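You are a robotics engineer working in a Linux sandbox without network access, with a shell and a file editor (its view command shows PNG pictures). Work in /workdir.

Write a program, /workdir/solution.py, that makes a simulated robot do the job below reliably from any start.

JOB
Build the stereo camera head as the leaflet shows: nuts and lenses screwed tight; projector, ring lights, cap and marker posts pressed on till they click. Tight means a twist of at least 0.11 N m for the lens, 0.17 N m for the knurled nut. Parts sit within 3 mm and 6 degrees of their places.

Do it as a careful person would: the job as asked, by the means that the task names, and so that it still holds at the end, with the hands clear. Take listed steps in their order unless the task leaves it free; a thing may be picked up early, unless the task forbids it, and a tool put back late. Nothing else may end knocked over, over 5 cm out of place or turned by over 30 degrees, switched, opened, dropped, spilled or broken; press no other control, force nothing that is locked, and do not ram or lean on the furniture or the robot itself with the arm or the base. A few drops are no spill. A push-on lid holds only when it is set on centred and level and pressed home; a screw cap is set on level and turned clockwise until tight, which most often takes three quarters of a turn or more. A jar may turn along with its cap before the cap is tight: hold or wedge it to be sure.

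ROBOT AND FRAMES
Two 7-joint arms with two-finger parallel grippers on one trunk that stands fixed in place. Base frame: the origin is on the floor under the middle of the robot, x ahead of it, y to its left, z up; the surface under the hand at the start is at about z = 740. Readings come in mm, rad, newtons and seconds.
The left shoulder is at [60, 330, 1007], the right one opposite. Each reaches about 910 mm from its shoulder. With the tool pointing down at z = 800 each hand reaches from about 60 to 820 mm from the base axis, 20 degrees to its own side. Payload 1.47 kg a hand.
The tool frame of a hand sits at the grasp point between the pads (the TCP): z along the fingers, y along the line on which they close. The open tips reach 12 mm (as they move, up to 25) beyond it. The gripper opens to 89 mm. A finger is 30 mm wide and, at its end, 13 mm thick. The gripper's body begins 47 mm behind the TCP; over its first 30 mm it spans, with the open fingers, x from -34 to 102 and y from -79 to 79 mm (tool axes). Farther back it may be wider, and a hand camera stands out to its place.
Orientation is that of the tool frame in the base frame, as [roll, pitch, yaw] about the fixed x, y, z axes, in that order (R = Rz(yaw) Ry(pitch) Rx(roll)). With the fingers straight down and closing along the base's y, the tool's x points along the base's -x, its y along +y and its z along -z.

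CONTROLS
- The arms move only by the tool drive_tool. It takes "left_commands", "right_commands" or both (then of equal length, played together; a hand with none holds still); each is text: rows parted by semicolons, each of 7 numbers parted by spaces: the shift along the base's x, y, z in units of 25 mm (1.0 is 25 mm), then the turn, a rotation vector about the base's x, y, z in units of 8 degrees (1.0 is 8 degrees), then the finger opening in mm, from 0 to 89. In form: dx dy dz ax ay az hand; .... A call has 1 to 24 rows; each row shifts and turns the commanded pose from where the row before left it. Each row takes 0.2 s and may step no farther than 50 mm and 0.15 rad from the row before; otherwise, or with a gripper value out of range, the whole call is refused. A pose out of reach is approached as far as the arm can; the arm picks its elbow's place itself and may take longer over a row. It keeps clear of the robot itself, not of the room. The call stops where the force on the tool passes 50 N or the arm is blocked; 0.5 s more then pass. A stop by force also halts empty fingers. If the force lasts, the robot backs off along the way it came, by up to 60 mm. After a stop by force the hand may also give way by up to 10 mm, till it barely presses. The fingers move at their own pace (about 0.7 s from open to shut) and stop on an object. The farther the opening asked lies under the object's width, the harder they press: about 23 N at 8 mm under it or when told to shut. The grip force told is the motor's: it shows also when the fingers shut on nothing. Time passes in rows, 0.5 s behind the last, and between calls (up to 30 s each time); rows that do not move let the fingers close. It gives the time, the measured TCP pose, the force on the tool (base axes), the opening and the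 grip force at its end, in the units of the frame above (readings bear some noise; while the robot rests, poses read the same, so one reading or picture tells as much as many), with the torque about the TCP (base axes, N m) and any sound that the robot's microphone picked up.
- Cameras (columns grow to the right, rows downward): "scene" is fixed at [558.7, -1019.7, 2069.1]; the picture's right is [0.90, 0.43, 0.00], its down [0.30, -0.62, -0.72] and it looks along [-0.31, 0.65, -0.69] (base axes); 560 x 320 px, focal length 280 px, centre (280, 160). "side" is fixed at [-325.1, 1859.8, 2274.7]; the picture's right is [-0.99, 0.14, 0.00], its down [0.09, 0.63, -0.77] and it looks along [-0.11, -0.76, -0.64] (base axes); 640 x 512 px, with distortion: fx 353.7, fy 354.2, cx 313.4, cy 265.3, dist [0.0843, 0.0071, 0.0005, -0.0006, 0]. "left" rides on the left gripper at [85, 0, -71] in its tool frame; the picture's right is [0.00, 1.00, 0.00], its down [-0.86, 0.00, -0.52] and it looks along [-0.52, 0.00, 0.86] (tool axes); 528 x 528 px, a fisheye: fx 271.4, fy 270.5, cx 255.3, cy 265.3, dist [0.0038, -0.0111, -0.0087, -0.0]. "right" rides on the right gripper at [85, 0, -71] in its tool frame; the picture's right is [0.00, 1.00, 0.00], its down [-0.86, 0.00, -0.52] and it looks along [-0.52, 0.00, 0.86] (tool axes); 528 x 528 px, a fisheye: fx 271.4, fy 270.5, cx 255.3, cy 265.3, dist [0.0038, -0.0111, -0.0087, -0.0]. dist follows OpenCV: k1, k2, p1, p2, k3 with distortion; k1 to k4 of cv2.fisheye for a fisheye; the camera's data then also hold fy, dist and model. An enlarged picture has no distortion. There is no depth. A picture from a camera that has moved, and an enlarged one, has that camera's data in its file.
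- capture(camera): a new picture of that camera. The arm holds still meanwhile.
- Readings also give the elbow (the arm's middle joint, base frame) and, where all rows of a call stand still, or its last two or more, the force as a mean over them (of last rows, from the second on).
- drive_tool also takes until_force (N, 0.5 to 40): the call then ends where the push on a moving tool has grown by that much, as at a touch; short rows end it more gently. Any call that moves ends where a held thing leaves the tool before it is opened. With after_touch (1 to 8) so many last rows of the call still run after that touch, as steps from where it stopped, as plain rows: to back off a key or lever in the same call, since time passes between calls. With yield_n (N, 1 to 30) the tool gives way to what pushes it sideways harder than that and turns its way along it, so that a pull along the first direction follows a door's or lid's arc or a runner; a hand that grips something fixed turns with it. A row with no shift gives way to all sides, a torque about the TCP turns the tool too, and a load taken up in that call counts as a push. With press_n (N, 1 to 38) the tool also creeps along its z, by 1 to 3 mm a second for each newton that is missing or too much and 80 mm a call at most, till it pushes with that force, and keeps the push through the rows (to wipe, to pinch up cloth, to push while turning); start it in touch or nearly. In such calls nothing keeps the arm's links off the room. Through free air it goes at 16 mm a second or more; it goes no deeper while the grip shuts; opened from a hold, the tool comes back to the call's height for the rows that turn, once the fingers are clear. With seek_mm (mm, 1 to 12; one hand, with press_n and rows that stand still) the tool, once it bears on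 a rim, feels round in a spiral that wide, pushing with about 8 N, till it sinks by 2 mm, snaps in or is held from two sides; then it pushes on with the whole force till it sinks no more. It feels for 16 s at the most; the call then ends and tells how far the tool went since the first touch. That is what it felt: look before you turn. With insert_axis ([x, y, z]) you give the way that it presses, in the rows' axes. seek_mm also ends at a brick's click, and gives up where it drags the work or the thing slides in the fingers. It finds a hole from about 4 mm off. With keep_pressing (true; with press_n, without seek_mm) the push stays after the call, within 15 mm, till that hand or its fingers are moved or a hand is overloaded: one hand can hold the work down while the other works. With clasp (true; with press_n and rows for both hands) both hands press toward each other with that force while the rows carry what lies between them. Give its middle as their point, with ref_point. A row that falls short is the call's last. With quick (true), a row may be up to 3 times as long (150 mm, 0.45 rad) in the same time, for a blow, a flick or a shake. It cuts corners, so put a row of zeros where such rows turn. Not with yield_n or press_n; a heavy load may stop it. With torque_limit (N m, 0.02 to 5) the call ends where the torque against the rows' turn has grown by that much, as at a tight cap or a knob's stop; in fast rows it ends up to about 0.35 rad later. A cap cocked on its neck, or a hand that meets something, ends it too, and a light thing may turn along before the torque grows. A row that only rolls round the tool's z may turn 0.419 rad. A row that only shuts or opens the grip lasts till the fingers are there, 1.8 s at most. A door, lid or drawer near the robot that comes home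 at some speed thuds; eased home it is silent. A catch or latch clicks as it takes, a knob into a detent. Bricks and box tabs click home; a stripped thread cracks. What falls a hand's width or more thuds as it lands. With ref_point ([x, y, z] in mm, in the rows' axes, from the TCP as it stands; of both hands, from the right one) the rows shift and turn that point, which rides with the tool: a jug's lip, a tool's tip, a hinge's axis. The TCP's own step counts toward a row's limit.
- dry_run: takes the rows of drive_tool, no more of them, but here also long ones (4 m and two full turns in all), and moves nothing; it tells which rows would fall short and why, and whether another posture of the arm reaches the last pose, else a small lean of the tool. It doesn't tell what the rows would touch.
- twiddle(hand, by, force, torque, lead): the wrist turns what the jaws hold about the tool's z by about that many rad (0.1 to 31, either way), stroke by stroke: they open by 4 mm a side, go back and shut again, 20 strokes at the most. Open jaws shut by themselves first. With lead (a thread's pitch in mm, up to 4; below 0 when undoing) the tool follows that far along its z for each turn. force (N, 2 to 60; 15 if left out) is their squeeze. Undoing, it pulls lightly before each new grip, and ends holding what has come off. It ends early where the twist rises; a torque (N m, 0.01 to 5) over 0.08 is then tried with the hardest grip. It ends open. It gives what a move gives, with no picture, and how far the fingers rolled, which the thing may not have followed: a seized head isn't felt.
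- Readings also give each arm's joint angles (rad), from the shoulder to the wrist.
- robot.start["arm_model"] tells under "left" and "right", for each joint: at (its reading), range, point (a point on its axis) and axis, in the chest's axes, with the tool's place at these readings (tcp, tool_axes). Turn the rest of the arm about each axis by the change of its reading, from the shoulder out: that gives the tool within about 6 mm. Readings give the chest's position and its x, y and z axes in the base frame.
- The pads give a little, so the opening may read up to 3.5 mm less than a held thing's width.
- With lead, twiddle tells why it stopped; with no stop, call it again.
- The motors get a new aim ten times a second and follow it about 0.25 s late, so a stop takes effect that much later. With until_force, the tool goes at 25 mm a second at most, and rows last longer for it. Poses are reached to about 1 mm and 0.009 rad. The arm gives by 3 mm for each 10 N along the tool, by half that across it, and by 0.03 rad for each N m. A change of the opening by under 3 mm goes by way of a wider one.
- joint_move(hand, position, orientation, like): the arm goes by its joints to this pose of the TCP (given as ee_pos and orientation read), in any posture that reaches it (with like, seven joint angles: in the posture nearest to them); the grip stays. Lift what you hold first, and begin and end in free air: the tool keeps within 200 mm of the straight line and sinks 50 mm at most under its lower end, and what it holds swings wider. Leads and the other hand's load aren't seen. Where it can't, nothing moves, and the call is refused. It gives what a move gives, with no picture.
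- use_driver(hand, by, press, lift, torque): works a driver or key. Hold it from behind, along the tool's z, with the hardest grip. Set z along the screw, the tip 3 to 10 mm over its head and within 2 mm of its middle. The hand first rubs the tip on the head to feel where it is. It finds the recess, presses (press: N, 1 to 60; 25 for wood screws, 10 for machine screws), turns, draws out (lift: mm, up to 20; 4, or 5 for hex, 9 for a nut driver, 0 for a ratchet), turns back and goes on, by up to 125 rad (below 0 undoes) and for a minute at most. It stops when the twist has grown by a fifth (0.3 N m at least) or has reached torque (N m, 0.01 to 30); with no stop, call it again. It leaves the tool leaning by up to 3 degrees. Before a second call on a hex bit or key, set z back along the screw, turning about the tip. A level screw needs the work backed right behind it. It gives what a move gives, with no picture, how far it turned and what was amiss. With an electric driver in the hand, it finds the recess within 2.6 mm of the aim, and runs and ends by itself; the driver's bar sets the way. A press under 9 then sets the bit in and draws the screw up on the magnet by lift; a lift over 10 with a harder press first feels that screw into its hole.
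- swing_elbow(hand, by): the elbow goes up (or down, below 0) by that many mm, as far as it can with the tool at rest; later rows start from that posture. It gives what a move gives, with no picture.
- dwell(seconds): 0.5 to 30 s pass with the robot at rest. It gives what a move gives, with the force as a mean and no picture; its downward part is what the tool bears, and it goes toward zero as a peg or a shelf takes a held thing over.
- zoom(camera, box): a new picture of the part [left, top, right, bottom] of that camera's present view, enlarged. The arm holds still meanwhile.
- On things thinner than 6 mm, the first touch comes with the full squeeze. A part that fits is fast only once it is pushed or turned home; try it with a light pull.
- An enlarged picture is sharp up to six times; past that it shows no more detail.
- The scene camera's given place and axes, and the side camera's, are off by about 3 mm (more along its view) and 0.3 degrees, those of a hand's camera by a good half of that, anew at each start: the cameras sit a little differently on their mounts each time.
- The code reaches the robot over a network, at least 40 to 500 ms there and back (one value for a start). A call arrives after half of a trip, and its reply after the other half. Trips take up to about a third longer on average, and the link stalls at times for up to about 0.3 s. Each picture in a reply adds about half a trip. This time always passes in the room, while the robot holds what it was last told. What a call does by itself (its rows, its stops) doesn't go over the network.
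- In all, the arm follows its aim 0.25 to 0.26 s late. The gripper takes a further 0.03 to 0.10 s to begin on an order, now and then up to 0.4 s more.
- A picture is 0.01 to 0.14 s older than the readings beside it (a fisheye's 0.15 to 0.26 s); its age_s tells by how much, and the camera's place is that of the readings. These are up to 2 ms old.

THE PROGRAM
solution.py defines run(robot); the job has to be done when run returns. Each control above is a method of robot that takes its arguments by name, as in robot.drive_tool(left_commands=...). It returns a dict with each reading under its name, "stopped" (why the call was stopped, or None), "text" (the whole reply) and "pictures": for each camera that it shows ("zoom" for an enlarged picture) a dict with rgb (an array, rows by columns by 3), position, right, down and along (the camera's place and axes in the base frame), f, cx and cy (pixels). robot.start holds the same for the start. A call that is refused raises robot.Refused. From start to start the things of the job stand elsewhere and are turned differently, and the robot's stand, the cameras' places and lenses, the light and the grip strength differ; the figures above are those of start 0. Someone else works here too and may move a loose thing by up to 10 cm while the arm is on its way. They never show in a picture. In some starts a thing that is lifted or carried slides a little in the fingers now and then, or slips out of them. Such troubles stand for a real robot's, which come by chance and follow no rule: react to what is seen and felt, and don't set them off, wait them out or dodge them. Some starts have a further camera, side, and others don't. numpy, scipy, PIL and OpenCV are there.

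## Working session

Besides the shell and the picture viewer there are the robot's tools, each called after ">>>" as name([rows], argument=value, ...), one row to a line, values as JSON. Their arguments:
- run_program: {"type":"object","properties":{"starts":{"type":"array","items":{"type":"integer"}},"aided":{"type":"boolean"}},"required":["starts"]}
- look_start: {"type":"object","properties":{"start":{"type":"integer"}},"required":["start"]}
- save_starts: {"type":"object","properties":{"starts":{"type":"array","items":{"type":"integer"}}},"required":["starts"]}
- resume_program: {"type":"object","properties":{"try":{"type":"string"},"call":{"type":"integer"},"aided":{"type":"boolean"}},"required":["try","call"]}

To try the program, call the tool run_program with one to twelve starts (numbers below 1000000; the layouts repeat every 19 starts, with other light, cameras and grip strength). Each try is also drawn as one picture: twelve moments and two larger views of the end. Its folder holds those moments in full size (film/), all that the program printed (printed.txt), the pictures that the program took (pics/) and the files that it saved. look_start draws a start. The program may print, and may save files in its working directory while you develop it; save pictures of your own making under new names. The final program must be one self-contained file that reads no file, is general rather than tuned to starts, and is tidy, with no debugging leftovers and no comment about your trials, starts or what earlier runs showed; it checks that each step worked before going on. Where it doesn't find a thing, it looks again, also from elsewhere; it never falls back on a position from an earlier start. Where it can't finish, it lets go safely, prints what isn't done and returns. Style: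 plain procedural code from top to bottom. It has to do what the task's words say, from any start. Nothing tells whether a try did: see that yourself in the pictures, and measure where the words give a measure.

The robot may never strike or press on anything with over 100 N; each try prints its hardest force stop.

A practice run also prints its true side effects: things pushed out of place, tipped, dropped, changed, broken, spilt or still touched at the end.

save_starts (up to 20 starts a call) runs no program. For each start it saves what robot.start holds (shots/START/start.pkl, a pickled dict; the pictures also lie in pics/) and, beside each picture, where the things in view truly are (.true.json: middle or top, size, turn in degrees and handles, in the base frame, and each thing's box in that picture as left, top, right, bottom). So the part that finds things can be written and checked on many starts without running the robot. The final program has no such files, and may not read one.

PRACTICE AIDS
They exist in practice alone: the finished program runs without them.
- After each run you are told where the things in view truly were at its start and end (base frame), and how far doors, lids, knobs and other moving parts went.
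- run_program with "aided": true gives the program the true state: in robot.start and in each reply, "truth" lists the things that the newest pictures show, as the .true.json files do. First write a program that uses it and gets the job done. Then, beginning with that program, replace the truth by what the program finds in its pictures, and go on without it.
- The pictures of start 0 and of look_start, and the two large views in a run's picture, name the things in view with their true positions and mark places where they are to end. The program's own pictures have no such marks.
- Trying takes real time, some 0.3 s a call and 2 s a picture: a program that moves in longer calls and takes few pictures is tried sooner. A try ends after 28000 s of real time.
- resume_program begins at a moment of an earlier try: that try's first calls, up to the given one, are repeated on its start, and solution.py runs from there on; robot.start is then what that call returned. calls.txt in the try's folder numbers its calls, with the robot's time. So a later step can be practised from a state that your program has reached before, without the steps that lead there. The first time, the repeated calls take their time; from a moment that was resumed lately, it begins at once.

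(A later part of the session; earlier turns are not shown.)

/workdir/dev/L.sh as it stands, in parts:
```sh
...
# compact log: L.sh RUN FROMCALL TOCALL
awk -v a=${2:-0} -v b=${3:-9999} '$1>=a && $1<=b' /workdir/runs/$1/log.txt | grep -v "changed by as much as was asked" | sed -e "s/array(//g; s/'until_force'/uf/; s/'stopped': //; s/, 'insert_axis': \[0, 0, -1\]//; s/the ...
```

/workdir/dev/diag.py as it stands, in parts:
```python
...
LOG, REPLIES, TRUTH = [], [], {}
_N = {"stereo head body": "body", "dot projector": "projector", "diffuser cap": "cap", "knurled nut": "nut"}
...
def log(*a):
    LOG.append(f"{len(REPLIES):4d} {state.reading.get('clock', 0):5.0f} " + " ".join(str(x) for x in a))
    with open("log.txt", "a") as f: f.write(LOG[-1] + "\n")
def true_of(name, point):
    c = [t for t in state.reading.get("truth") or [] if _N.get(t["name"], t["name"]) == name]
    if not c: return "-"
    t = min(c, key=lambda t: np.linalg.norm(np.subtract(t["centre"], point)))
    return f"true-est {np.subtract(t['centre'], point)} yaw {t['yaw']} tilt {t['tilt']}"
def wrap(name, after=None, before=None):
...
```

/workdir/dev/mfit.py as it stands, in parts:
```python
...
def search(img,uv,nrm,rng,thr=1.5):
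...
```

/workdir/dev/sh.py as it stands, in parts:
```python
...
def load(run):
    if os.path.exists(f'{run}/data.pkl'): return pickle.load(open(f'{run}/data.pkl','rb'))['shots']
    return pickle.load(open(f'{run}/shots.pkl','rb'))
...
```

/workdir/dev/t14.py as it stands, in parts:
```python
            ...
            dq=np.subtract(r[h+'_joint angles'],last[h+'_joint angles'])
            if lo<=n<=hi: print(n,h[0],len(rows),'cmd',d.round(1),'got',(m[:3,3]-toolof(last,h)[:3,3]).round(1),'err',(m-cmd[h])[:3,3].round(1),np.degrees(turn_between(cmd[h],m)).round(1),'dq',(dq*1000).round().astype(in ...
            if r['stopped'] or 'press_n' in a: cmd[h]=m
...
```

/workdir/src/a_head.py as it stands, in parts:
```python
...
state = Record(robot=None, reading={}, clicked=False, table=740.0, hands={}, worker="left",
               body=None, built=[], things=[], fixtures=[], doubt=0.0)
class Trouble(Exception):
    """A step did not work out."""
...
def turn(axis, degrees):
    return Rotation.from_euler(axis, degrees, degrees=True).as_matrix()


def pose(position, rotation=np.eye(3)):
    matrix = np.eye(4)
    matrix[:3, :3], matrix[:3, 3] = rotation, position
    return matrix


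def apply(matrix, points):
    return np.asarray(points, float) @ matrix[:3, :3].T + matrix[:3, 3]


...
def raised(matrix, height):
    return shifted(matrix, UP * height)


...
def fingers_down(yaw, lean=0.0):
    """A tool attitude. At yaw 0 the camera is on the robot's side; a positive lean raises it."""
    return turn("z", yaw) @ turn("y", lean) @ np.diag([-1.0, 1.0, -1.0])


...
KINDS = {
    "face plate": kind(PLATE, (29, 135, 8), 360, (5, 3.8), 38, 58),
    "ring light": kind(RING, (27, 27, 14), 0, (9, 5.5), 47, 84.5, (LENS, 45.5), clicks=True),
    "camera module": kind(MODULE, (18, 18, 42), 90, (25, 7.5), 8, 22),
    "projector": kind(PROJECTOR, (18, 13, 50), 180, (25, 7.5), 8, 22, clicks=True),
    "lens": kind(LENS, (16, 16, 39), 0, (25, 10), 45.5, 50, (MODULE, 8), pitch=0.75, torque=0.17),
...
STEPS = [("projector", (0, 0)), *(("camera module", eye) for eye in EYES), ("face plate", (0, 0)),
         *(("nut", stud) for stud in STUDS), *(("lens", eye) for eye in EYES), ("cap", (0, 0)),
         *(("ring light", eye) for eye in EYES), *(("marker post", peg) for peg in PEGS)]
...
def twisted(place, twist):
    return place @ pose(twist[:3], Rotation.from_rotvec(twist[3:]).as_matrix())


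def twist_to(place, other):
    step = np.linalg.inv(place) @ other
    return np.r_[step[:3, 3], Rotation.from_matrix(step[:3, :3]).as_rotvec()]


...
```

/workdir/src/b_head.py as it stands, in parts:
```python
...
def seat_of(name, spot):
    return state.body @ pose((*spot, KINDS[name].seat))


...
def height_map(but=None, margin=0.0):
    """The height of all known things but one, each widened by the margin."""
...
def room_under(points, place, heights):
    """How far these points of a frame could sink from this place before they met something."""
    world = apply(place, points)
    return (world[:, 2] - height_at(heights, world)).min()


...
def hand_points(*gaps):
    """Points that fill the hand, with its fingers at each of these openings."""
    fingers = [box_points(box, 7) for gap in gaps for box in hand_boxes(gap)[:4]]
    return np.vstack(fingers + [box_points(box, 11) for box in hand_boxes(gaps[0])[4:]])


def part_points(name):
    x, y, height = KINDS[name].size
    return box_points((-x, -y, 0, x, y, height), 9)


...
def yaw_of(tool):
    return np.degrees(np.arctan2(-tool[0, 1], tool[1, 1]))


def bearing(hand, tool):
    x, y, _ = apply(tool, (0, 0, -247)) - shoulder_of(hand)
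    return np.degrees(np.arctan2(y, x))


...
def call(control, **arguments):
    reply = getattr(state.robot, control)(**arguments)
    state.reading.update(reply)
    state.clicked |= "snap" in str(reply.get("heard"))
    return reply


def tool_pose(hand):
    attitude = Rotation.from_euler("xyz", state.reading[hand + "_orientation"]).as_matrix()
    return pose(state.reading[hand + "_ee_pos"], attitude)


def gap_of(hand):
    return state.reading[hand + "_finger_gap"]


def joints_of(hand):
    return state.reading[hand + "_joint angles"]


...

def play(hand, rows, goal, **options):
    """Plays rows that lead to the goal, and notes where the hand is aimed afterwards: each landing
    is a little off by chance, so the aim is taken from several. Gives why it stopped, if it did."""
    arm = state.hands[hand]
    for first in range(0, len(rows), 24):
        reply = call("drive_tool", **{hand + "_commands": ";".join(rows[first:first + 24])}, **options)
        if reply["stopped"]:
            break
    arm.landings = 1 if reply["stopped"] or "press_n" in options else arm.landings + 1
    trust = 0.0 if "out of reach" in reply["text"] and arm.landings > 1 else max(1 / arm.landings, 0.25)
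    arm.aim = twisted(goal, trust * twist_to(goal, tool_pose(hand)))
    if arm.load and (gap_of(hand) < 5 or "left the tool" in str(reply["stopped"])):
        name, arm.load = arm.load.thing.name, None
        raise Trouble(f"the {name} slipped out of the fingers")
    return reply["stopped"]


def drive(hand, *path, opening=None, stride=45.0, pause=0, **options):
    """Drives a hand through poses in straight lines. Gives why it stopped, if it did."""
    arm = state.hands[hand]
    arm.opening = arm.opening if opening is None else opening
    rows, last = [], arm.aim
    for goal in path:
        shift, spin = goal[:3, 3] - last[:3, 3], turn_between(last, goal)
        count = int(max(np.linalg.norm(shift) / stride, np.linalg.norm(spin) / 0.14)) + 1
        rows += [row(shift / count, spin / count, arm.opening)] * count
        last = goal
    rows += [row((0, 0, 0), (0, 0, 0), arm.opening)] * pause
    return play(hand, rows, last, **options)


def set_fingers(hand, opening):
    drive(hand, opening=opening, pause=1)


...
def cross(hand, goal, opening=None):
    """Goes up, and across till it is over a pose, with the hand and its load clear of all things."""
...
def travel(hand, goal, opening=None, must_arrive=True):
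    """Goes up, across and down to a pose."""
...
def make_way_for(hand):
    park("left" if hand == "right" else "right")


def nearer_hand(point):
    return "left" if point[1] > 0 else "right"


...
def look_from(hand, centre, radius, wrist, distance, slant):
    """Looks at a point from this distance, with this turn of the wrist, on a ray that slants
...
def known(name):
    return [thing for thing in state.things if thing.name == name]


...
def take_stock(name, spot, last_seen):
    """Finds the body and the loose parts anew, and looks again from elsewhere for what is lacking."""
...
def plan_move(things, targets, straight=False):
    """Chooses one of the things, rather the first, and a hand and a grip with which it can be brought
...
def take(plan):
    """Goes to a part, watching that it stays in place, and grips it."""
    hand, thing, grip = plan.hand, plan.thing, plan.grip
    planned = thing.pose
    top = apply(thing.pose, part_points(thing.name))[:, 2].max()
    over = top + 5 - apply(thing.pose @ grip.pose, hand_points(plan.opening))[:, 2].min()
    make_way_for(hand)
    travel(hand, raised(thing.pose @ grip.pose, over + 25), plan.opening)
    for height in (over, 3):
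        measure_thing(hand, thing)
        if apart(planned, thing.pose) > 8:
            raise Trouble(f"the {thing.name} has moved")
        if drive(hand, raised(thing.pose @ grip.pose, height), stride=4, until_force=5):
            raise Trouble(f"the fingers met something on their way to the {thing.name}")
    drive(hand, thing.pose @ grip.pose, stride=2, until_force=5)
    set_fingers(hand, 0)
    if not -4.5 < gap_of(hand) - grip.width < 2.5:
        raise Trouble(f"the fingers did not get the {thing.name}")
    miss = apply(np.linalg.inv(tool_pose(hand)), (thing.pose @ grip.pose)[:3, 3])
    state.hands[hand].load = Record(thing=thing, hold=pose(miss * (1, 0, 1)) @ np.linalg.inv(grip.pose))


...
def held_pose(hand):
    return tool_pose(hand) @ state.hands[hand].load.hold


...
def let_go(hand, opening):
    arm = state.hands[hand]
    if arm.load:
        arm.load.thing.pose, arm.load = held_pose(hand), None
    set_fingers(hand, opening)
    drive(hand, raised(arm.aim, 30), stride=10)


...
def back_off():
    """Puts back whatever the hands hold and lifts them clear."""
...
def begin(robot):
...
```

View /workdir/v/a.png

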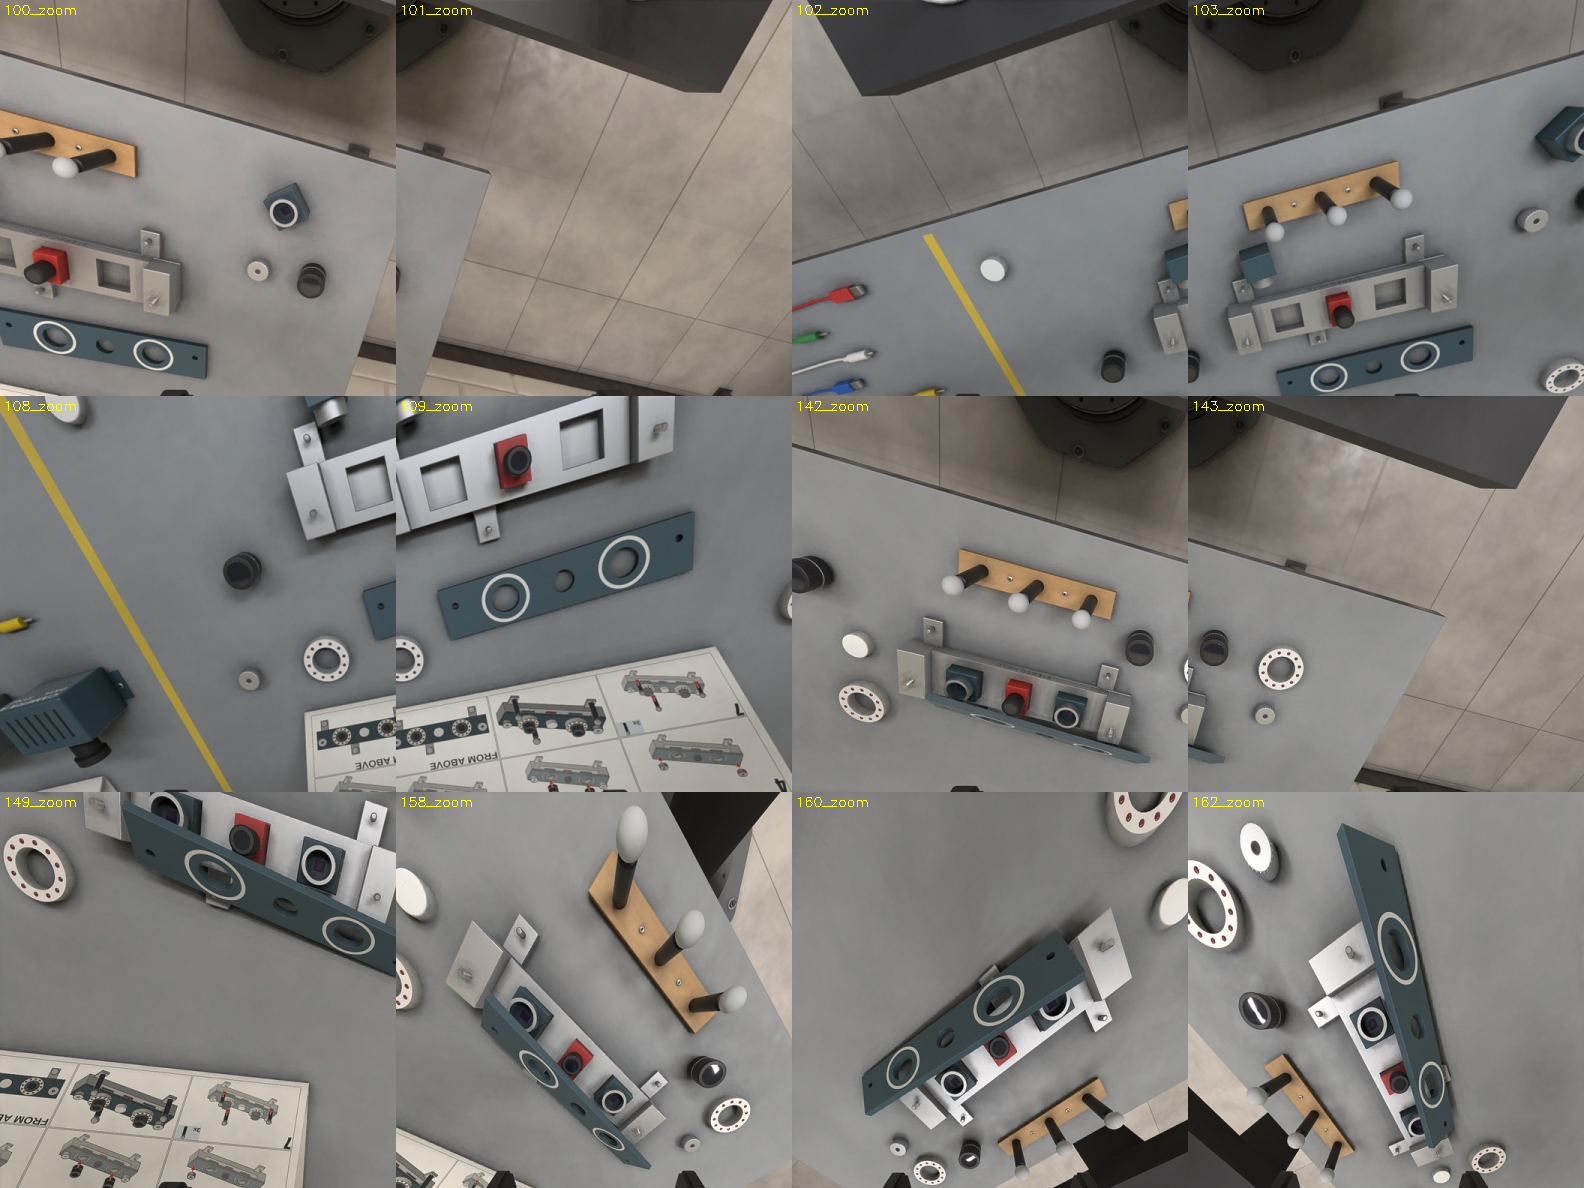

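```bash
cd /workdir; awk '/== nut/{c++} c>=1' runs/023_start121/log.txt | sed -e "s/array(//g; s/'until_force'/uf/; s/'stopped': //; s/, 'insert_axis': \[0, 0, -1\]//; s/the left tool went since the first touch/went/; s/the right tool went since the first touch/went/; s/true-est/E/; s/  */ /g" | grep -v "as much as was asked\|uf: 6" | cut -c1-190 | head -120
```

```text
 116 257 == nut (8, -120.3)
 116 257 plan ('left', 19, (0, -7, 0, 1), 'at', [400.2, 103.9, 740. ]), 'yaw', 180, '->', 90, 37, 41)
 120 266 thing 0.79 moved [-0.7 -0.2 0. ] E [ 1.5 0.3 -0.5] yaw -63.0 tilt 0
 122 269 thing 0.79 moved [-0.8 -0.2 0. ] E [ 2.3 0.5 -0.5] yaw -63.0 tilt 0
 130 280 load 0.68 slid [-0.7 0.6 -0.5] [ 3. -0. -0.] E [ 0.6 -2.2 0.8] yaw -153.0 tilt 0
 130 280 body 0.68 moved [-0. 0.7 0. ] -0.1 E [ 0.2 -0.9 0. ] yaw -90.0 tilt 0
 130 280 seat 0.7 shift [ 0.1 -0.1]
 132 285 rel [-3.7 -0.7 6.9] 0.2 stop {uf: 3}
 135 289 rel [-0.8 -0.8 7.2] 0.2 stop {uf: 3}
 137 292 rel [0.4 0.8 5.9] 0.2 stop {uf: 3}
 137 292 entered True
 140 295 body 0.6 moved [-0.4 0.6 0. ] 0.18 E [ 0.1 -2.3 0. ] yaw -90.0 tilt 0
 140 295 inspect 0.72 height None off [ 0.3 -3.2] E [ 0.5 1.2 -2.7] yaw -163.0 tilt 0
 140 295 plan ('right', 3, (0, 0, 0, 1), 'at', [502.5, -31.1, 795.2]), 'yaw', -90, '->', -90, 41, 41)
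 143 304 thing 0.79 moved [ 0.8 2.3 -0. ] E [-0.2 -1.1 -2.7] yaw -163.0 tilt 0
 145 308 thing 0.79 moved [-0.2 0.2 0. ] E [-0. -1.3 -2.7] yaw -163.0 tilt 0
 152 315 load 0.75 slid [ 0.3 -0.1 -0.6] [-0.7 -0.1 0. ] E [-0.5 -1. -2.3] yaw -163.0 tilt 1
 152 315 body 0.73 moved [-0.3 -3.4 0. ] -0.16 E [0.5 0.1 0. ] yaw -90.0 tilt 0
 152 315 seat 0.56 shift [ 0.1 -0.1]
 154 319 rel [5. 0.4 9.6] 0.1 stop {uf: 3}
 156 322 rel [-0.3 0.4 8.7] 0.1 stop {uf: 3}
 158 325 rel [-0.6 0.4 8.8] 0.1 stop {uf: 3}
 161 329 rel [0.3 0.4 8.9] 0.1 stop {uf: 3}
 162 335 drive {'press_n': 6, 'seek_mm': 3} {'it sank and bears again, or is held from two sides', 'went': '[-1.3, -1.7, 0.0]'} [500.2, -33.2, 825.7] F [-1.6, -2.0, 2.1] gap 24.0
 162 335 rel [-0.7 -1.2 8.9] 0.8 stop {'press_n': 6}
 162 335 entered False
 166 337 load 0.76 slid [-0.1 -0. -1. ] [-0.2 -0.2 0. ] E [-0.4 -0.3 -2. ] yaw -163.0 tilt 1
 166 337 body 0.8 moved [ 0.2 -2.1 0. ] -0.69 E [-0.8 -0.9 0. ] yaw -91.0 tilt 0
 166 337 seat 0.57 shift [-0.2 -0.2]
 168 342 rel [4.6 0.3 8.9] 0.1 stop {uf: 3}
 171 346 rel [-0.7 -0.1 8.1] 0.3 stop {uf: 3}
 173 348 rel [-1.8 -0.6 8.2] 0.1 stop {uf: 3}
 175 351 rel [-1.4 -0.7 8.2] 0.1 stop {uf: 3}
 176 357 drive {'press_n': 6, 'seek_mm': 3} {'it sank and bears again, or is held from two sides', 'went': '[-1.1, -2.2, 0.0]'} [497.8, -36.6, 825.8] F [-1.2, -2.6, 1.6] gap 23.5
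 176 357 rel [-2.2 -2.4 8.1] 0.4 stop {'press_n': 6}
 176 357 entered False
 180 359 load 0.77 slid [-0. -0. 0.1] [-0.3 -0.3 -0. ] E [ 0.1 -0.4 -2.3] yaw -163.0 tilt 0
 180 359 body 0.81 moved [-1.1 -3.3 0. ] -1.31 E [-0.6 -0.5 0. ] yaw -91.0 tilt 0
 180 359 seat 0.56 shift [-0.3 -0.2]
 184 366 rel [5. 0.9 9.2] 0.3 stop {uf: 3}
 186 369 rel [-0. 0.4 8.3] 0.4 stop {uf: 3}
 188 371 rel [-1.4 -0.6 8.3] 0.5 stop {uf: 3}
 190 374 rel [ 0.2 -0.4 8.2] 0.4 stop {uf: 3}
 191 384 drive {'press_n': 6, 'seek_mm': 3} {'it sank and bears again, or is held from two sides', 'went': '[2.3, -1.2, 0.0]'} [500.0, -39.0, 825.9] F [0.3, 0.1, 0.5] gap 23.5
 191 384 rel [ 2. -1.7 8.3] 0.5 stop {'press_n': 6}
 191 384 entered False
 195 387 load 0.77 slid [0.3 0.1 0.4] [ 0.4 -0.3 0. ] E [ 0.2 -0.4 -2.3] yaw -164.0 tilt 1
 195 387 body 0.81 moved [ 1. -2.3 0. ] -0.96 E [-0.6 -0.2 0. ] yaw -91.0 tilt 0
 195 387 seat 0.6 shift [-0.1 -0.1]
 197 391 rel [4.4 1. 9.2] 0.2 stop {uf: 3}
 201 396 rel [-0.6 -0.3 8.6] 0.4 stop {uf: 3}
 204 400 rel [0.3 0.4 9.2] 0.1 stop {uf: 3}
 208 404 rel [0.4 0.2 8.6] 0.2 stop {uf: 3}
 209 412 drive {'press_n': 6, 'seek_mm': 3} {'it sank and bears again, or is held from two sides', 'went': '[-2.0, -2.3, -0.1]'} [498.1, -41.6, 825.9] F [0.3, -0.2, 0.9] gap 23.5
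 209 412 rel [-1.2 -1.7 8.7] 0.8 stop {'press_n': 6}
 209 412 entered False
 209 412 !! back off the nut does not go into its place score 0.6 [([526.0, 363.0, 748.0], 0), ([498.0, -42.0, 801.0], 0)]
 226 433 stock [('ring', [683, 261], 0), ('ring', [392, -144], 0), ('lens', [394, -251], 0), ('lens', [372, 432], 0), ('mark', [360, 150], 0), ('mark', [360, 29], 0), ('mark', [360, 90], 0),
 226 433 plan ('left', 34, (0, 0, 0, 1), 'at', [525.2, 363.7, 740. ]), 'yaw', 135, '->', 89, 41, 41)
 230 459 thing 0.75 moved [-0. -0.3 0. ] E [ 0.8 -0.4 -0.5] yaw 58.0 tilt 0
 232 462 thing 0.71 moved [-0.4 0.5 0. ] E [ 1.2 -0.9 -0.5] yaw 58.0 tilt 0
 239 471 load 0.64 slid [-0.3 0.5 -0.1] [2.5 0.1 0. ] E [ 0.5 -1.6 -0.1] yaw 12.0 tilt 0
 239 471 body 0.65 moved [ 0.5 1.5 -0. ] -1.4 E [ 0. -1.4 0. ] yaw -91.0 tilt 0
 239 471 seat 0.41 shift [-0.2 0.1]
 241 476 rel [-1.3 -1.8 20.2] 0.7 stop {uf: 3}
 243 480 rel [-2.1 -1.1 17.1] 0.1 stop {uf: 3}
 245 482 rel [-1.1 -1. 16.9] 0.1 stop {uf: 3}
 247 486 rel [-1.7 -1.3 16.9] 0.2 stop {uf: 3}
 248 499 drive {'press_n': 6, 'seek_mm': 3} {'it sank and bears again, or is held from two sides', 'went': '[-2.5, -1.0, -6.2]'} [494.3, -41.8, 827.4] F [0.5, 0.1, -0.6] gap 23.9
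 248 499 rel [-3.9 -2.5 10.8] 0.2 stop {'press_n': 6}
 248 499 entered False
 252 501 load 0.62 slid [-0.2 0.4 -0.3] [ 2. -0.5 0. ] E [ 0.7 -1.5 0.7] yaw 14.0 tilt 1
 252 501 body 0.67 moved [-0.5 -0.2 0. ] -1.29 E [ 0.5 -1.3 0. ] yaw -91.0 tilt 0
 252 501 seat 0.64 shift [-0.1 -0.8]
 254 506 rel [-4. 0.2 6.9] 0.4 stop {uf: 3}
 257 510 rel [ 0.3 -0.3 5.7] 0.4 stop {uf: 3}
 257 510 entered True
 260 513 body 0.55 moved [-0.3 -1.2 0. ] -1.08 E [ 0.5 -0.9 0. ] yaw -91.0 tilt 0
 260 513 inspect 0.74 height 5.8 off [ 0. -0.1] E [ 0.8 -0.4 0.7] yaw 16.0 tilt 0
 260 513 plan ('right', 2, (0, 0, 0, 1), 'at', [498.2, -41.6, 791.8]), 'yaw', -91, '->', -91, 41, 41)
 263 522 thing 0.77 moved [ 0. -1.6 0. ] E [0.7 1.3 0.7] yaw 16.0 tilt 0
 265 524 thing 0.71 moved [ 0.4 -0.1 0. ] E [0.4 1.4 0.7] yaw 16.0 tilt 0
 283 590 drive {'torque_limit': 0.1375} {'the torque grew by the amount asked'} [498.2, -42.7, 814.8] F [-2.7, 0.5, 0.0] gap 23.5
 284 601 twidd {'by': 4, 'lead': 1.0, 'torque': 0.25} {'the twist at the wrist rose to the torque asked for', 'fingers rolled': '0.035', 'strokes': '2'} [498.2, -42.6, 814.9] F [0.2, 0.2, -0
 284 601 tight True calls 16
 287 604 body 0.69 moved [ 0.3 -1.1 0. ] -1.27 E [ 0.3 -0.7 0. ] yaw -91.0 tilt 0
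 287 604 inspect 0.71 height 1.2 off [0. 0.] E [-0.1 -0.3 -0.7] yaw -5.0 tilt 0
 287 604 == nut (8, 120.3)
 287 604 plan ('left', 45, (0, 22, 0, 0.3), 'at', [830.2, 215.4, 740. ]), 'yaw', 165, '->', 119, 41, 41)
 291 615 !! back off the nut is not where it was score 0.17 [([498.0, -43.0, 795.0], 0), ([509.0, 2.0, 795.0], 0)]
 307 656 body 0.62 moved [-1. -0.7 -0. ] -1.76 E [2.2 0.4 0. ] yaw -91.0 tilt 0
 307 656 on seat? False
 313 668 looked round [821.3 218.5 816. ] []
 313 668 stock [('ring', [683, 261], 0), ('ring', [392, -145], 0), ('lens', [394, -251], 0), ('lens', [372, 432], 0), ('mark', [360, 29], 0), ('mark', [360, 150], 0), ('mark', [360, 89], 0),
 313 668 plan ('left', 10, (0, 0, 0, 0.65), 'at', [508.9, 2.7, 786. ]), 'yaw', 90, '->', 118, 41, 41)
 315 682 thing 0.79 moved [-0.8 0.2 0. ] E [ 0.8 -0.9 0.5] yaw 165.0 tilt 0
 317 685 thing 0.79 moved [-0.2 0.3 0. ] E [ 1. -1.2 0.5] yaw 165.0 tilt 0
 324 693 load 0.67 slid [-0.5 -0.6 -0.5] [-0.9 -1.9 0. ] E [ 1.8 -1. 0.1] yaw -167.0 tilt 1
 324 693 body 0.66 moved [0. 0. 0.] -1.64 E [2.2 0.4 0. ] yaw -91.0 tilt 0
 324 693 seat 0.64 shift [-0. 0.2]
 326 698 rel [-4.2 -2. 6.7] 0.2 stop {uf: 3}
 328 702 rel [-0.3 0.8 5.7] 0.3 stop {uf: 3}
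 328 702 entered True
 331 704 body 0.6 moved [ 0.5 -0.7 0. ] -1.69 E [2. 0.4 0. ] yaw -91.0 tilt 0
 331 704 inspect 0.73 height 7.1 off [0. 0.1] E [ 1.4 0.3 -0.6] yaw -167.0 tilt 0
 331 704 plan ('left', 0, (0, 0, 0, 1), 'at', [502.6, 196.7, 793.1]), 'yaw', 118, '->', 118, 41, 41)
 333 706 thing 0.69 moved [-0.4 0.1 -0. ] E [ 1.8 0.2 -0.6] yaw -167.0 tilt 0
 335 709 thing 0.72 moved [ 0.2 -0.1 -0. ] E [ 1.6 0.3 -0.6] yaw -167.0 tilt 0
 353 774 drive {'torque_limit': 0.1375} {'the torque grew by the amount asked'} [502.4, 196.1, 816.3] F [0.5, -0.6, -0.5] gap 23.8
 354 785 twidd {'by': 4, 'lead': 1.0, 'torque': 0.25} {'the twist at the wrist rose to the torque asked for', 'fingers rolled': '0.017', 'strokes': '2'} [502.4, 195.9, 816.3] F [0.6, -0.2, -
 354 785 tight True calls 16
 357 788 body 0.66 moved [-1.1 -0.7 0. ] -1.06 E [2.1 1.1 0. ] yaw -91.0 tilt 0
 357 788 inspect 0.7 height 0.6 off [0.1 0.1] E [ 1.8 0.9 -0.1] yaw 172.0 tilt 0
 357 788 == lens (0, -64)
 357 788 plan ('right', 3, (0, 0, 0, 1), 'at', [ 393.9, -251. , 740. ]), 'yaw', -120, '->', -91, 48, 48)
 360 796 thing 0.82 moved [-0.3 -0.5 0. ] E [ 0.3 0.6 -0.5] yaw -98.0 tilt 0
 362 799 thing 0.79 moved [-0.3 -0. 0. ] E [ 0.7 0.6 -0.5] yaw -98.0 tilt 0
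 370 810 load 0.76 slid [ 0.3 -0.1 -2.3] [-0.4 -0. -0. ] E [ 0.3 -0. -1.1] yaw -65.0 tilt 0
 370 810 body 0.82 moved [2.2 0.8 0. ] -1.01 E [-0.1 0.3 0. ] yaw -91.0 tilt 0
 370 810 seat 0.79 shift [-0.1 -0.1]
```

```bash
cd /workdir; cat > dev/t21.py <<'EOF'
import re,glob,sys
for f in sorted(glob.glob(f'/workdir/runs/{sys.argv[1]}_*/log.txt')):
    out=[];on=False
    for l in open(f):
        m=re.search(r'== (.*) \(',l)
        if m:
            on=m.group(1) in sys.argv[2:]
            if on: out.append('\n   '+m.group(1)[:4])
        if not on: continue
        m=re.search(r"rel \[(.*)\] \S+ (stop)? \{'(until_force': 3|press_n)",l)
        if m: v=[float(x) for x in m.group(1).split()]; out.append(('S' if 'press' in m.group(3) else '')+'%.1f'%v[2])
        m=re.search(r"plan \('(\w+)', \d+, \((.*?)\)",l)
        if m: out.append(m.group(1)[0].upper()+'('+m.group(2).replace(' ','')+')')
        if 'entered' in l: out.append('in' if 'True' in l else 'OUT')
        m=re.search(r"inspect (\S+) height (\S+) off (\[.*?\])",l)
        if m: out.append('i:'+m.group(2))
        if 'tight' in l: out.append('T' if 'True' in l else 'LOOSE')
        if 'back off' in l: out.append('!!')
    print(f.split('/')[-2],' '.join(out))
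EOF
python3 dev/t21.py 023 nut lens
```

```text
023_start114 
   nut R(0,0,0,1) 7.8 6.9 in i:7.5 R(0,0,0,1) T i:0.7 
   nut L(0,0,0,1) 8.8 7.9 in i:6.2 L(0,0,0,1) T i:0.5 
   lens R(0,0,0,1) 4.9 2.7 in i:2.2 R(0,0,0,1) T i:-1.1 
   lens L(0,0,0,1) 5.3 3.1 in i:1.7 L(0,0,0,1) T i:0.1
023_start115 
   nut R(0,0,0,1) 8.1 6.9 in i:6.8 R(0,0,0,1) T i:1.3 
   nut L(0,7,0,1) 10.0 9.6 9.6 9.4 S9.7 OUT 9.7 8.7 10.9 9.9 S9.6 OUT 10.4 9.5 9.5 9.7 S9.6 OUT 9.2 8.3 8.4 8.4 S8.4 OUT !! L(0,7,0,1) !! L(0,14,0,0.65) 10.1 9.7 9.7 11.0 S9.6 OUT 8.5 7.5 in i:6.6 L(0,0,0,1) T i:1.6 
   lens R(0,0,0,1) 5.3 2.8 in i:2.8 R(0,0,0,1) T i:-0.0 
   lens L(0,0,0,1) 5.3 3.0 in i:2.3 L(0,0,0,1) T i:-0.7
023_start116 
023_start117 
   nut R(0,0,0,1) 8.2 7.0 in i:7.4 R(0,0,0,1) T i:1.1 
   nut L(0,0,0,1) 6.9 6.5 5.7 in i:7.3 L(0,0,0,1) T i:1.1 
   lens R(0,14,0,1) 5.3 2.9 in i:1.3 R(0,0,0,1) T i:-0.4 
   lens L(0,0,0,1) 4.7 4.7 2.3 in i:2.6 L(0,0,0,1) T i:-0.9
023_start119 
023_start121 
   nut L(0,-7,0,1) 6.9 7.2 5.9 in i:None R(0,0,0,1) 9.6 8.7 8.8 8.9 S8.9 OUT 8.9 8.1 8.2 8.2 S8.1 OUT 9.2 8.3 8.3 8.2 S8.3 OUT 9.2 8.6 9.2 8.6 S8.7 OUT !! L(0,0,0,1) 20.2 17.1 16.9 16.9 S10.8 OUT 6.9 5.7 in i:5.8 R(0,0,0,1) T i:1.2 
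   nut L(0,22,0,0.3) !! L(0,0,0,0.65) 6.7 5.7 in i:7.1 L(0,0,0,1) T i:0.6 
   lens R(0,0,0,1) 5.3 2.6 in i:2.7 L(0,0,0,1) T i:0.3 
   lens L(0,0,0,1) 4.8 2.3 in i:1.4 L(0,0,0,1) T i:0.6
023_start122 
023_start124 
   nut R(0,0,0,1) 7.9 7.0 in i:6.7 R(0,0,0,1) T i:1.0 
   nut L(0,0,0,1) 7.9 6.4 in i:7.2 L(0,0,0,1) T i:-0.3 
   lens R(0,0,0,1) 4.9 2.3 in i:2.6 R(0,0,0,1) T i:-0.0 
   lens L(0,0,0,1) 5.3 3.0 in i:2.3 L(0,0,0,1) T i:-0.3
023_start126 
   nut R(0,0,0,1) 8.7 7.5 in i:7.7 R(0,0,0,1) T i:1.0 
   nut L(0,0,0,1) 8.8 7.6 in i:5.8 L(0,0,0,1) T i:0.0 
   lens R(0,0,0,1) 5.4 2.9 in i:2.2 R(0,0,0,1) T i:-0.5 
   lens L(0,0,0,1) 5.2 3.2 in i:2.4 L(0,0,0,1) T i:0.3
023_start130 
   nut R(0,0,0,1) !! !! R(0,0,0,1) 7.7 8.2 6.6 in i:7.3 R(0,0,0,1) T i:1.1 
   nut L(0,0,0,1) 8.4 7.1 in i:6.8 L(0,0,0,1) T i:0.5 
   lens R(0,0,0,1) 4.7 2.2 in i:1.7 R(0,0,0,1) T i:-0.5 
   lens L(0,0,0,1) 5.4 2.8 in i:2.9 L(0,0,0,1) T i:-0.1
023_start131 
023_start132 
   nut R(0,-7,0,1) 8.1 7.1 in i:6.8 R(0,0,0,1) T i:0.8 
   nut L(0,0,0,1) 8.4 7.3 in i:5.3 L(0,0,0,1) T i:-0.5 
   lens R(0,0,0,1) 5.6 3.1 in i:3.4 R(0,0,0,1) T i:-0.3 
   lens L(0,0,0,1) 5.1 2.6 in i:1.7 R(0,0,0,1) T i:-0.4
```

```bash
cd /workdir; cp src/a_head.py dev/a_v2.py; cp src/b_head.py dev/b_v2.py; cat dev/t11.py; cat dev/t12.py; python3 - <<'EOF'
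import pickle
s,R=pickle.load(open('/workdir/runs/023_start116/replies.pkl','rb'))
import pprint
pprint.pprint(s['arm_model']['left'],width=200)
print(s['truth'][0])
EOF
```

```text
exec(open('/workdir/dev/off.py').read())
import multiprocessing as mp
def job(r):
    D,V,T,b,tb=calibrated(r); V=V[:8]; out=[]
    for n in KINDS:
        K=KINDS[n]; t0=time.time()
        for p,sc in candidates(n,V,WORK_AREA,pose((0,0,8 if n=='marker post' else 0)),7 if n not in('body','plate') else 3):
            near=[v for v in V if in_picture(v,project(v,p[:3,3]))]
            if not near: continue
            each=[]
            for v in near:
                f=fit(K.shape,p,[v],leeway_of(3,3,.5,.01,.01,5 if K.symmetry else .01),3.5); each.append((likeness(K.shape,f,[v]),colour_match(K.shape,f,[v])))
            f=fit(K.shape,p,near,leeway_of(3,3,.5,.01,.01,5 if K.symmetry else .01),3.5)
            d=min(apart(f,tpose(t)) for t in T if nm(t)==n); o=min((apart(f,tpose(t)),nm(t)) for t in T)
            out.append((r[-3:],n,d,sc,likeness(K.shape,f,near),colour_match(K.shape,f,near),*np.mean(each,0),len(near),o,f[:2,3]))
    return out
with mp.Pool(2) as P: O=sum(P.map(job,RUNS),[])
pickle.dump(O,open('/workdir/dev/det.pkl','wb'))
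for n in KINDS:
    A=np.array([o[2:8] for o in O if o[1]==n and o[2]<5]); print(n,len(A),'true max d',A[:,0].max().round(1),'min',A[:,1:].min(0),'prod',(A[:,2]*A[:,3]).min().round(2),(A[:,4]*A[:,5]).min().round(2))
    for o in sorted([o for o in O if o[1]==n and o[2]>=5],key=lambda o:-o[6]*o[7])[:4]: print('     false',o[0],np.array(o[3:8]),o[8],round(o[9][0]),o[9][1],o[10].round())
exec(open('/workdir/dev/off.py').read())
import multiprocessing as mp
L=pickle.load(open('/workdir/dev/layouts.pkl','rb'))
def job(n):
    reset(); state.reading={'chest position':[0,0,1007.]}; state.built=[]; out=[]
    state.body=tpose([t for t in L[n] if nm(t)=='body'][0])
    state.things=[Record(name=nm(t),pose=tpose(t)) for t in L[n] if nm(t) in KINDS and nm(t)!='body']
    state.fixtures=[(RACK,pose(t.pose[:3,3])) for t in state.things if t.name=='marker post']
    t0=time.time()
    for name,spot in STEPS:
        th=[t for t in state.things if t.name==name]; p=plan_move(th,[seat_of(name,spot)])
        if p is None:
            q=plan_move(th,free_spots(th[0])) if name!='face plate' else None
            out.append(f"{name}:NONE relay {q and round(q.cost)}"); t=th[0]
        else:
            t=p.thing
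            if p.cost>45 or p.grip.lean or p.grip.offset or p.opening-p.grip.width<12: out.append(f"{name}:{p.hand[0]} c{p.cost:.0f} {p.grip.family[1:]} op{p.opening-p.grip.width:.0f}/{p.release-p.grip.width:.0f} sp{spare_reach(p.hand,t.pose@p.grip.pose):.0f}")
        state.things=[x for x in state.things if x is not t]; state.built.append((name,spot))
    return f"{n} {time.time()-t0:.0f}s "+' | '.join(out)
with mp.Pool(2) as P: print('\n'.join(P.map(job,range(19))))
{'at': [0.74857, -0.28344, -0.10088, 1.98933, -0.02845, 1.43431, -2.4857],
 'axis': [[0.0, 0.0, -1.0], [0.6806, 0.7327, 0.0], [0.2048, -0.1903, -0.9601], [0.6063, 0.7947, -0.0281], [-0.7853, 0.6039, 0.1361], [0.6096, 0.7927, 0.0001], [0.0, -0.0001, 1.0]],
 'point': [[60.0, 330.0, 0.0], [60.0, 330.0, 0.0], [0.0, 385.8, 281.3], [40.3, 355.5, 295.9], [319.0, 144.0, 326.1], [319.0, 144.0, 326.1], [379.2, 97.6, 229.1]],
 'range': [[-3.05433, 3.05433], [-2.02458, 2.05949], [-3.05433, 3.05433], [-0.05236, 3.15905], [-3.05433, 3.05433], [-1.65806, 3.10669], [-3.05433, 3.05433]],
 'slides': [False, False, False, False, False, False, False],
 'tcp': [379.2, 97.7, 79.3],
 'tool_axes': [[-1.0, -0.0003, 0.0], [-0.0003, 1.0, 0.0001], [0.0, 0.0001, -1.0]]}
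{'name': 'face plate', 'centre': [617.0, -70.0, 744.0], 'size': [270.0, 58.0, 8.0], 'yaw': 92.0, 'tilt': 0, 'foot_top_z': [740.0, 748.0]}
```

```bash
cd /workdir; python3 - <<'EOF'
import re
p='src/b_head.py'; s=open(p).read()
old=s[s.index('def play('):s.index('def drive(')]
new='''def play(hand, rows, goal, **options):
    """Plays rows that lead to the goal, and notes where the hand is aimed afterwards: each landing
    is a little off by chance, so the aim is taken from several. Gives why it stopped, if it did."""
    arm = state.hands[hand]
    for first in range(0, len(rows), 24):
        reply = call("drive_tool", **{hand + "_commands": ";".join(rows[first:first + 24])}, **options)
        if reply["stopped"]:
            break
    arm.landings = 1 if reply["stopped"] or "press_n" in options else arm.landings + 1
    trust = 0.0 if "out of reach" in reply["text"] and arm.landings > 1 else max(1 / arm.landings, 0.25)
    arm.aim = twisted(goal, trust * twist_to(goal, tool_pose(hand)))
    if arm.load and (gap_of(hand) < arm.opening + 2 or "left the tool" in str(reply["stopped"])):
        name, arm.load = arm.load.thing.name, None
        call("dwell", seconds=2)
        raise Trouble(f"the {name} slipped out of the fingers")
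    return reply["stopped"]


'''
s=s.replace(old,new)
s=s.replace('''    set_fingers(hand, 0)
    if not -4.5''','''    set_fingers(hand, grip.width - 10)
    if not -4.5''')
s=s.replace('''        arm.load.thing.pose, arm.load = held_pose(hand), None
    set_fingers''','''        arm.load.thing.pose, arm.load = held_pose(hand), None
    set_fingers''')
open(p,'w').write(s)
EOF
cat > dev/exp1.py <<'EOF'

def J(h): return np.round(joints_of(h), 2).tolist()
def posture_test():
    h = "left"
    for like_pose in ((380, 350, 1000, 70), (500, 300, 980, 70), (560, 250, 950, 70), (620, 330, 950, 70)):
        for goal in ((400, 480, 950, 120), (750, 450, 900, 120), (700, 200, 900, 120)):
            cross(h, pose(goal[:3], fingers_down(goal[3]))); drive(h, pose(goal[:3], fingers_down(goal[3])))
            log("via", goal, J(h))
        p = pose(like_pose[:3], fingers_down(like_pose[3])); cross(h, p); drive(h, p)
        log("at", like_pose, J(h))
        t = state.reading["clock"]
        try:
            r = call("joint_move", hand=h, position=list(map(float, p[:3, 3])), orientation=list(map(float, Rotation.from_matrix(p[:3, :3]).as_euler("xyz"))), like=[0, -0.3, 0, 2.2, 0, 1.2, joints_of(h)[6]])
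            log("joint_move", r["clock"] - t, J(h), r["left_ee_pos"], r["stopped"], r["text"][-300:].replace("\n", " | "))
        except state.robot.Refused as e:
            log("refused", e)
        state.hands[h].aim = tool_pose(h)
def _run(robot):
    begin(robot)
    take_stock("projector", (0, 0), None)
    chance = np.random.default_rng(int(abs(state.body[1, 3]) * 10))
    make_way_for("left")
    posture_test()
    done = set()
    for name, spot in STEPS:
        try:
            things = [t for t in known(name) if id(t) not in done]
            seat = seat_of(name, spot)
            plan = plan_move(things, [raised(seat, 45)])
            if not plan: continue
            done.add(id(plan.thing))
            take(plan)
            h = plan.hand; arm = state.hands[h]
            share = chance.uniform(0, 0.9)
            at = tool_pose(h)[:3, 3] * (1 - share) + share * seat[:3, 3]
            lean = chance.choice([0, 20]) if name == "face plate" else chance.choice([30, 60, 85])
            at[2] = 740 + 60 + (0 if lean < 40 else 35)
            goal = pose(at, fingers_down(yaw_of(arm.aim) if name == "face plate" else bearing(h, pose(at)) + 180, lean * 1.0))
            goal = raised(goal, max(0, 12 - room_under(np.vstack([hand_points(89), apply(arm.load.hold, part_points(name))]), goal, height_map(plan.thing, 10))))
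            travel(h, goal, must_arrive=False)
            arm.load = None
            set_fingers(h, 89); call("dwell", seconds=3)
            drive(h, raised(arm.aim, 60))
            log("DROP", name, lean, tool_pose(h)[:3, 3])
            centre = np.array([at[0], at[1], state.table])
            views = [look_from(nearer_hand(at), centre, 170, wrist, 280, 10) for wrist in (70, 170, 270)]
            T = [t for t in robot.capture(camera="scene")["truth"] if _N.get(t["name"], t["name"]) == name]
            others = [t.pose[:2, 3] for t in known(name) if t is not plan.thing]
            t = max(T, key=lambda t: min([np.linalg.norm(o - t["centre"][:2]) for o in others], default=0))
            CASES.append(dict(name=name, call=len(REPLIES), centre=centre, truth=t, things=[(x.name, x.pose) for x in state.things if x is not plan.thing], body=state.body, fixtures=[p for _, p in state.fixtures], errors={k: a.camera_error for k, a in state.hands.items()}, built=list(state.built)))
            pickle.dump(CASES, open("cases.pkl", "wb"))
            log("LANDED", t["centre"], t["yaw"], t["tilt"], t["foot_top_z"])
            plan.thing.pose = pose((*t["centre"][:2], t["foot_top_z"][1] - KINDS[name].size[2]), turn("z", t["yaw"] + 90))
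        except Trouble as e:
            log("trouble", e); back_off()
CASES = []
EOF
cat src/a_head.py src/b_head.py dev/diag.py dev/exp1.py > solution.py
```

```text
(no output)
```

>>> run_program(starts=[114,117,124], aided=true)

```text
start 114: the program ran to its end; ended at 930 s after 376 calls; force stops 0; side effects: none; picture: runs/024_start114/film.png
truly, at the start (base frame, mm): face plate middle [738.0, 13.0, 744.0], turned -90.0 degrees; camera module middle [699.0, 272.0, 761.0], turned 164.0 degrees; camera module middle [553.0, -229.0, 761.0], turned 30.0 degrees; dot projector middle [468.0, 179.0, 765.0], turned 91.0 degrees; diffuser cap middle [429.0, 112.0, 746.0], turned 123.0 degrees; lens middle [523.0, 299.0, 759.0], turned -42.0 degrees; ring light middle [545.0, 182.0, 747.0], turned -178.0 degrees; knurled nut middle [610.0, 293.0, 748.0], turned -43.0 degrees; lens middle [575.0, -403.0, 759.0], turned 93.0 degrees; ring light middle [741.0, -201.0, 747.0], turned 48.0 degrees; knurled nut middle [621.0, -211.0, 748.0], turned 160.0 degrees; marker post middle [460.0, 50.0, 789.0], turned 90.0 degrees; marker post middle [460.0, -10.0, 789.0], turned 90.0 degrees; marker post middle [460.0, -70.0, 789.0], turned 90.0 degrees; stereo head body middle [595.0, -10.0, 767.0], turned -90.0 degrees
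truly, at the end (base frame, mm): face plate middle [677.0, 20.0, 748.0], turned -86.0 degrees; camera module middle [692.0, 216.0, 761.0], turned -158.0 degrees; camera module middle [590.0, -68.0, 775.0], turned 81.0 degrees; dot projector middle [442.0, 244.0, 753.0], turned -70.0 degrees; diffuser cap middle [512.0, 77.0, 746.0], turned 69.0 degrees; lens middle [572.0, 297.0, 756.0], turned -124.0 degrees; ring light middle [542.0, 173.0, 747.0], turned 177.0 degrees; knurled nut middle [619.0, 147.0, 752.0], turned 108.0 degrees; lens middle [570.0, -328.0, 756.0], turned 90.0 degrees; ring light middle [658.0, -98.0, 766.0], turned 14.0 degrees; knurled nut middle [640.0, -103.0, 752.0], turned -171.0 degrees; marker post middle [474.0, 54.0, 755.0], turned -152.0 degrees; marker post middle [643.0, 1.0, 765.0], turned 120.0 degrees; marker post middle [494.0, -69.0, 753.0], turned -39.0 degrees; stereo head body middle [595.0, -10.0, 767.0], turned -90.0 degrees; red plug middle [445.0, -518.0, 747.0], turned 0.0 degrees

start 117: the program ran to its end; ended at 578 s after 276 calls; force stops 0; side effects: none; picture: runs/024_start117/film.png
truly, at the start (base frame, mm): face plate middle [736.0, 71.0, 744.0], turned -78.0 degrees; camera module middle [476.0, 245.0, 761.0], turned -76.0 degrees; camera module middle [494.0, -229.0, 761.0], turned -55.0 degrees; dot projector middle [512.0, 363.0, 765.0], turned -70.0 degrees; diffuser cap middle [731.0, -155.0, 746.0], turned 158.0 degrees; lens middle [550.0, 235.0, 759.0], turned 8.0 degrees; ring light middle [651.0, 306.0, 747.0], turned 72.0 degrees; knurled nut middle [729.0, 264.0, 748.0], turned -154.0 degrees; lens middle [765.0, -224.0, 759.0], turned 133.0 degrees; ring light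 middle [536.0, -367.0, 747.0], turned 34.0 degrees; knurled nut middle [527.0, -138.0, 748.0], turned -88.0 degrees; marker post middle [460.0, 100.0, 789.0], turned 90.0 degrees; marker post middle [460.0, 40.0, 789.0], turned 90.0 degrees; marker post middle [460.0, -20.0, 789.0], turned 90.0 degrees; stereo head body middle [595.0, 40.0, 767.0], turned -90.0 degrees
truly, at the end (base frame, mm): face plate middle [736.0, 71.0, 744.0], turned -78.0 degrees; camera module middle [503.0, 216.0, 758.0], turned -117.0 degrees; camera module middle [463.0, -292.0, 761.0], turned -55.0 degrees; dot projector middle [465.0, 145.0, 757.0], turned -92.0 degrees; diffuser cap middle [654.0, -20.0, 746.0], turned 176.0 degrees; lens middle [522.0, 167.0, 756.0], turned -92.0 degrees; ring light middle [651.0, 306.0, 747.0], turned 72.0 degrees; knurled nut middle [729.0, 264.0, 748.0], turned -154.0 degrees; lens middle [663.0, -66.0, 756.0], turned 103.0 degrees; ring light middle [544.0, -167.0, 756.0], turned -145.0 degrees; knurled nut middle [527.0, -138.0, 748.0], turned -88.0 degrees; marker post middle [462.0, 113.0, 755.0], turned 93.0 degrees; marker post middle [496.0, 39.0, 753.0], turned 73.0 degrees; marker post middle [531.0, 7.0, 758.0], turned 66.0 degrees; stereo head body middle [595.0, 40.0, 767.0], turned -90.0 degrees; red plug middle [445.0, -468.0, 747.0], turned 0.0 degrees

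start 124: the program ran to its end; ended at 685 s after 349 calls; force stops 0; side effects: none; picture: runs/024_start124/film.png
truly, at the start (base frame, mm): face plate middle [558.0, 62.0, 744.0], turned -89.0 degrees; camera module middle [329.0, 292.0, 761.0], turned 175.0 degrees; camera module middle [389.0, -203.0, 761.0], turned 130.0 degrees; dot projector middle [321.0, -138.0, 765.0], turned 93.0 degrees; diffuser cap middle [323.0, -200.0, 746.0], turned 175.0 degrees; lens middle [340.0, 178.0, 759.0], turned 140.0 degrees; ring light middle [458.0, 264.0, 747.0], turned -142.0 degrees; knurled nut middle [272.0, 123.0, 748.0], turned -128.0 degrees; lens middle [361.0, -415.0, 759.0], turned 174.0 degrees; ring light middle [509.0, -218.0, 747.0], turned 10.0 degrees; knurled nut middle [392.0, -292.0, 748.0], turned 4.0 degrees; marker post middle [310.0, 50.0, 789.0], turned 90.0 degrees; marker post middle [310.0, -10.0, 789.0], turned 90.0 degrees; marker post middle [310.0, -70.0, 789.0], turned 90.0 degrees; leaflet middle [802.0, -61.0, 873.0], turned -96.0 degrees; stereo head body middle [445.0, -10.0, 767.0], turned -90.0 degrees
truly, at the end (base frame, mm): face plate middle [544.0, 42.0, 744.0], turned -90.0 degrees; camera module middle [351.0, 40.0, 761.0], turned 34.0 degrees; camera module middle [419.0, -189.0, 761.0], turned 93.0 degrees; dot projector middle [377.0, -54.0, 765.0], turned 8.0 degrees; diffuser cap middle [323.0, -200.0, 746.0], turned 175.0 degrees; lens middle [378.0, 66.0, 756.0], turned 44.0 degrees; ring light middle [464.0, 218.0, 747.0], turned 79.0 degrees; knurled nut middle [401.0, 167.0, 748.0], turned -152.0 degrees; lens middle [368.0, 7.0, 756.0], turned 146.0 degrees; ring light middle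 [467.0, -204.0, 747.0], turned 126.0 degrees; knurled nut middle [341.0, -284.0, 752.0], turned 138.0 degrees; marker post middle [372.0, 139.0, 748.0], turned -82.0 degrees; marker post middle [393.0, -9.0, 759.0], turned 43.0 degrees; marker post middle [308.0, -118.0, 748.0], turned 58.0 degrees; stereo head body middle [445.0, -10.0, 767.0], turned -90.0 degrees; yellow plug middle [472.0, -508.0, 746.0], turned 0.0 degrees
```

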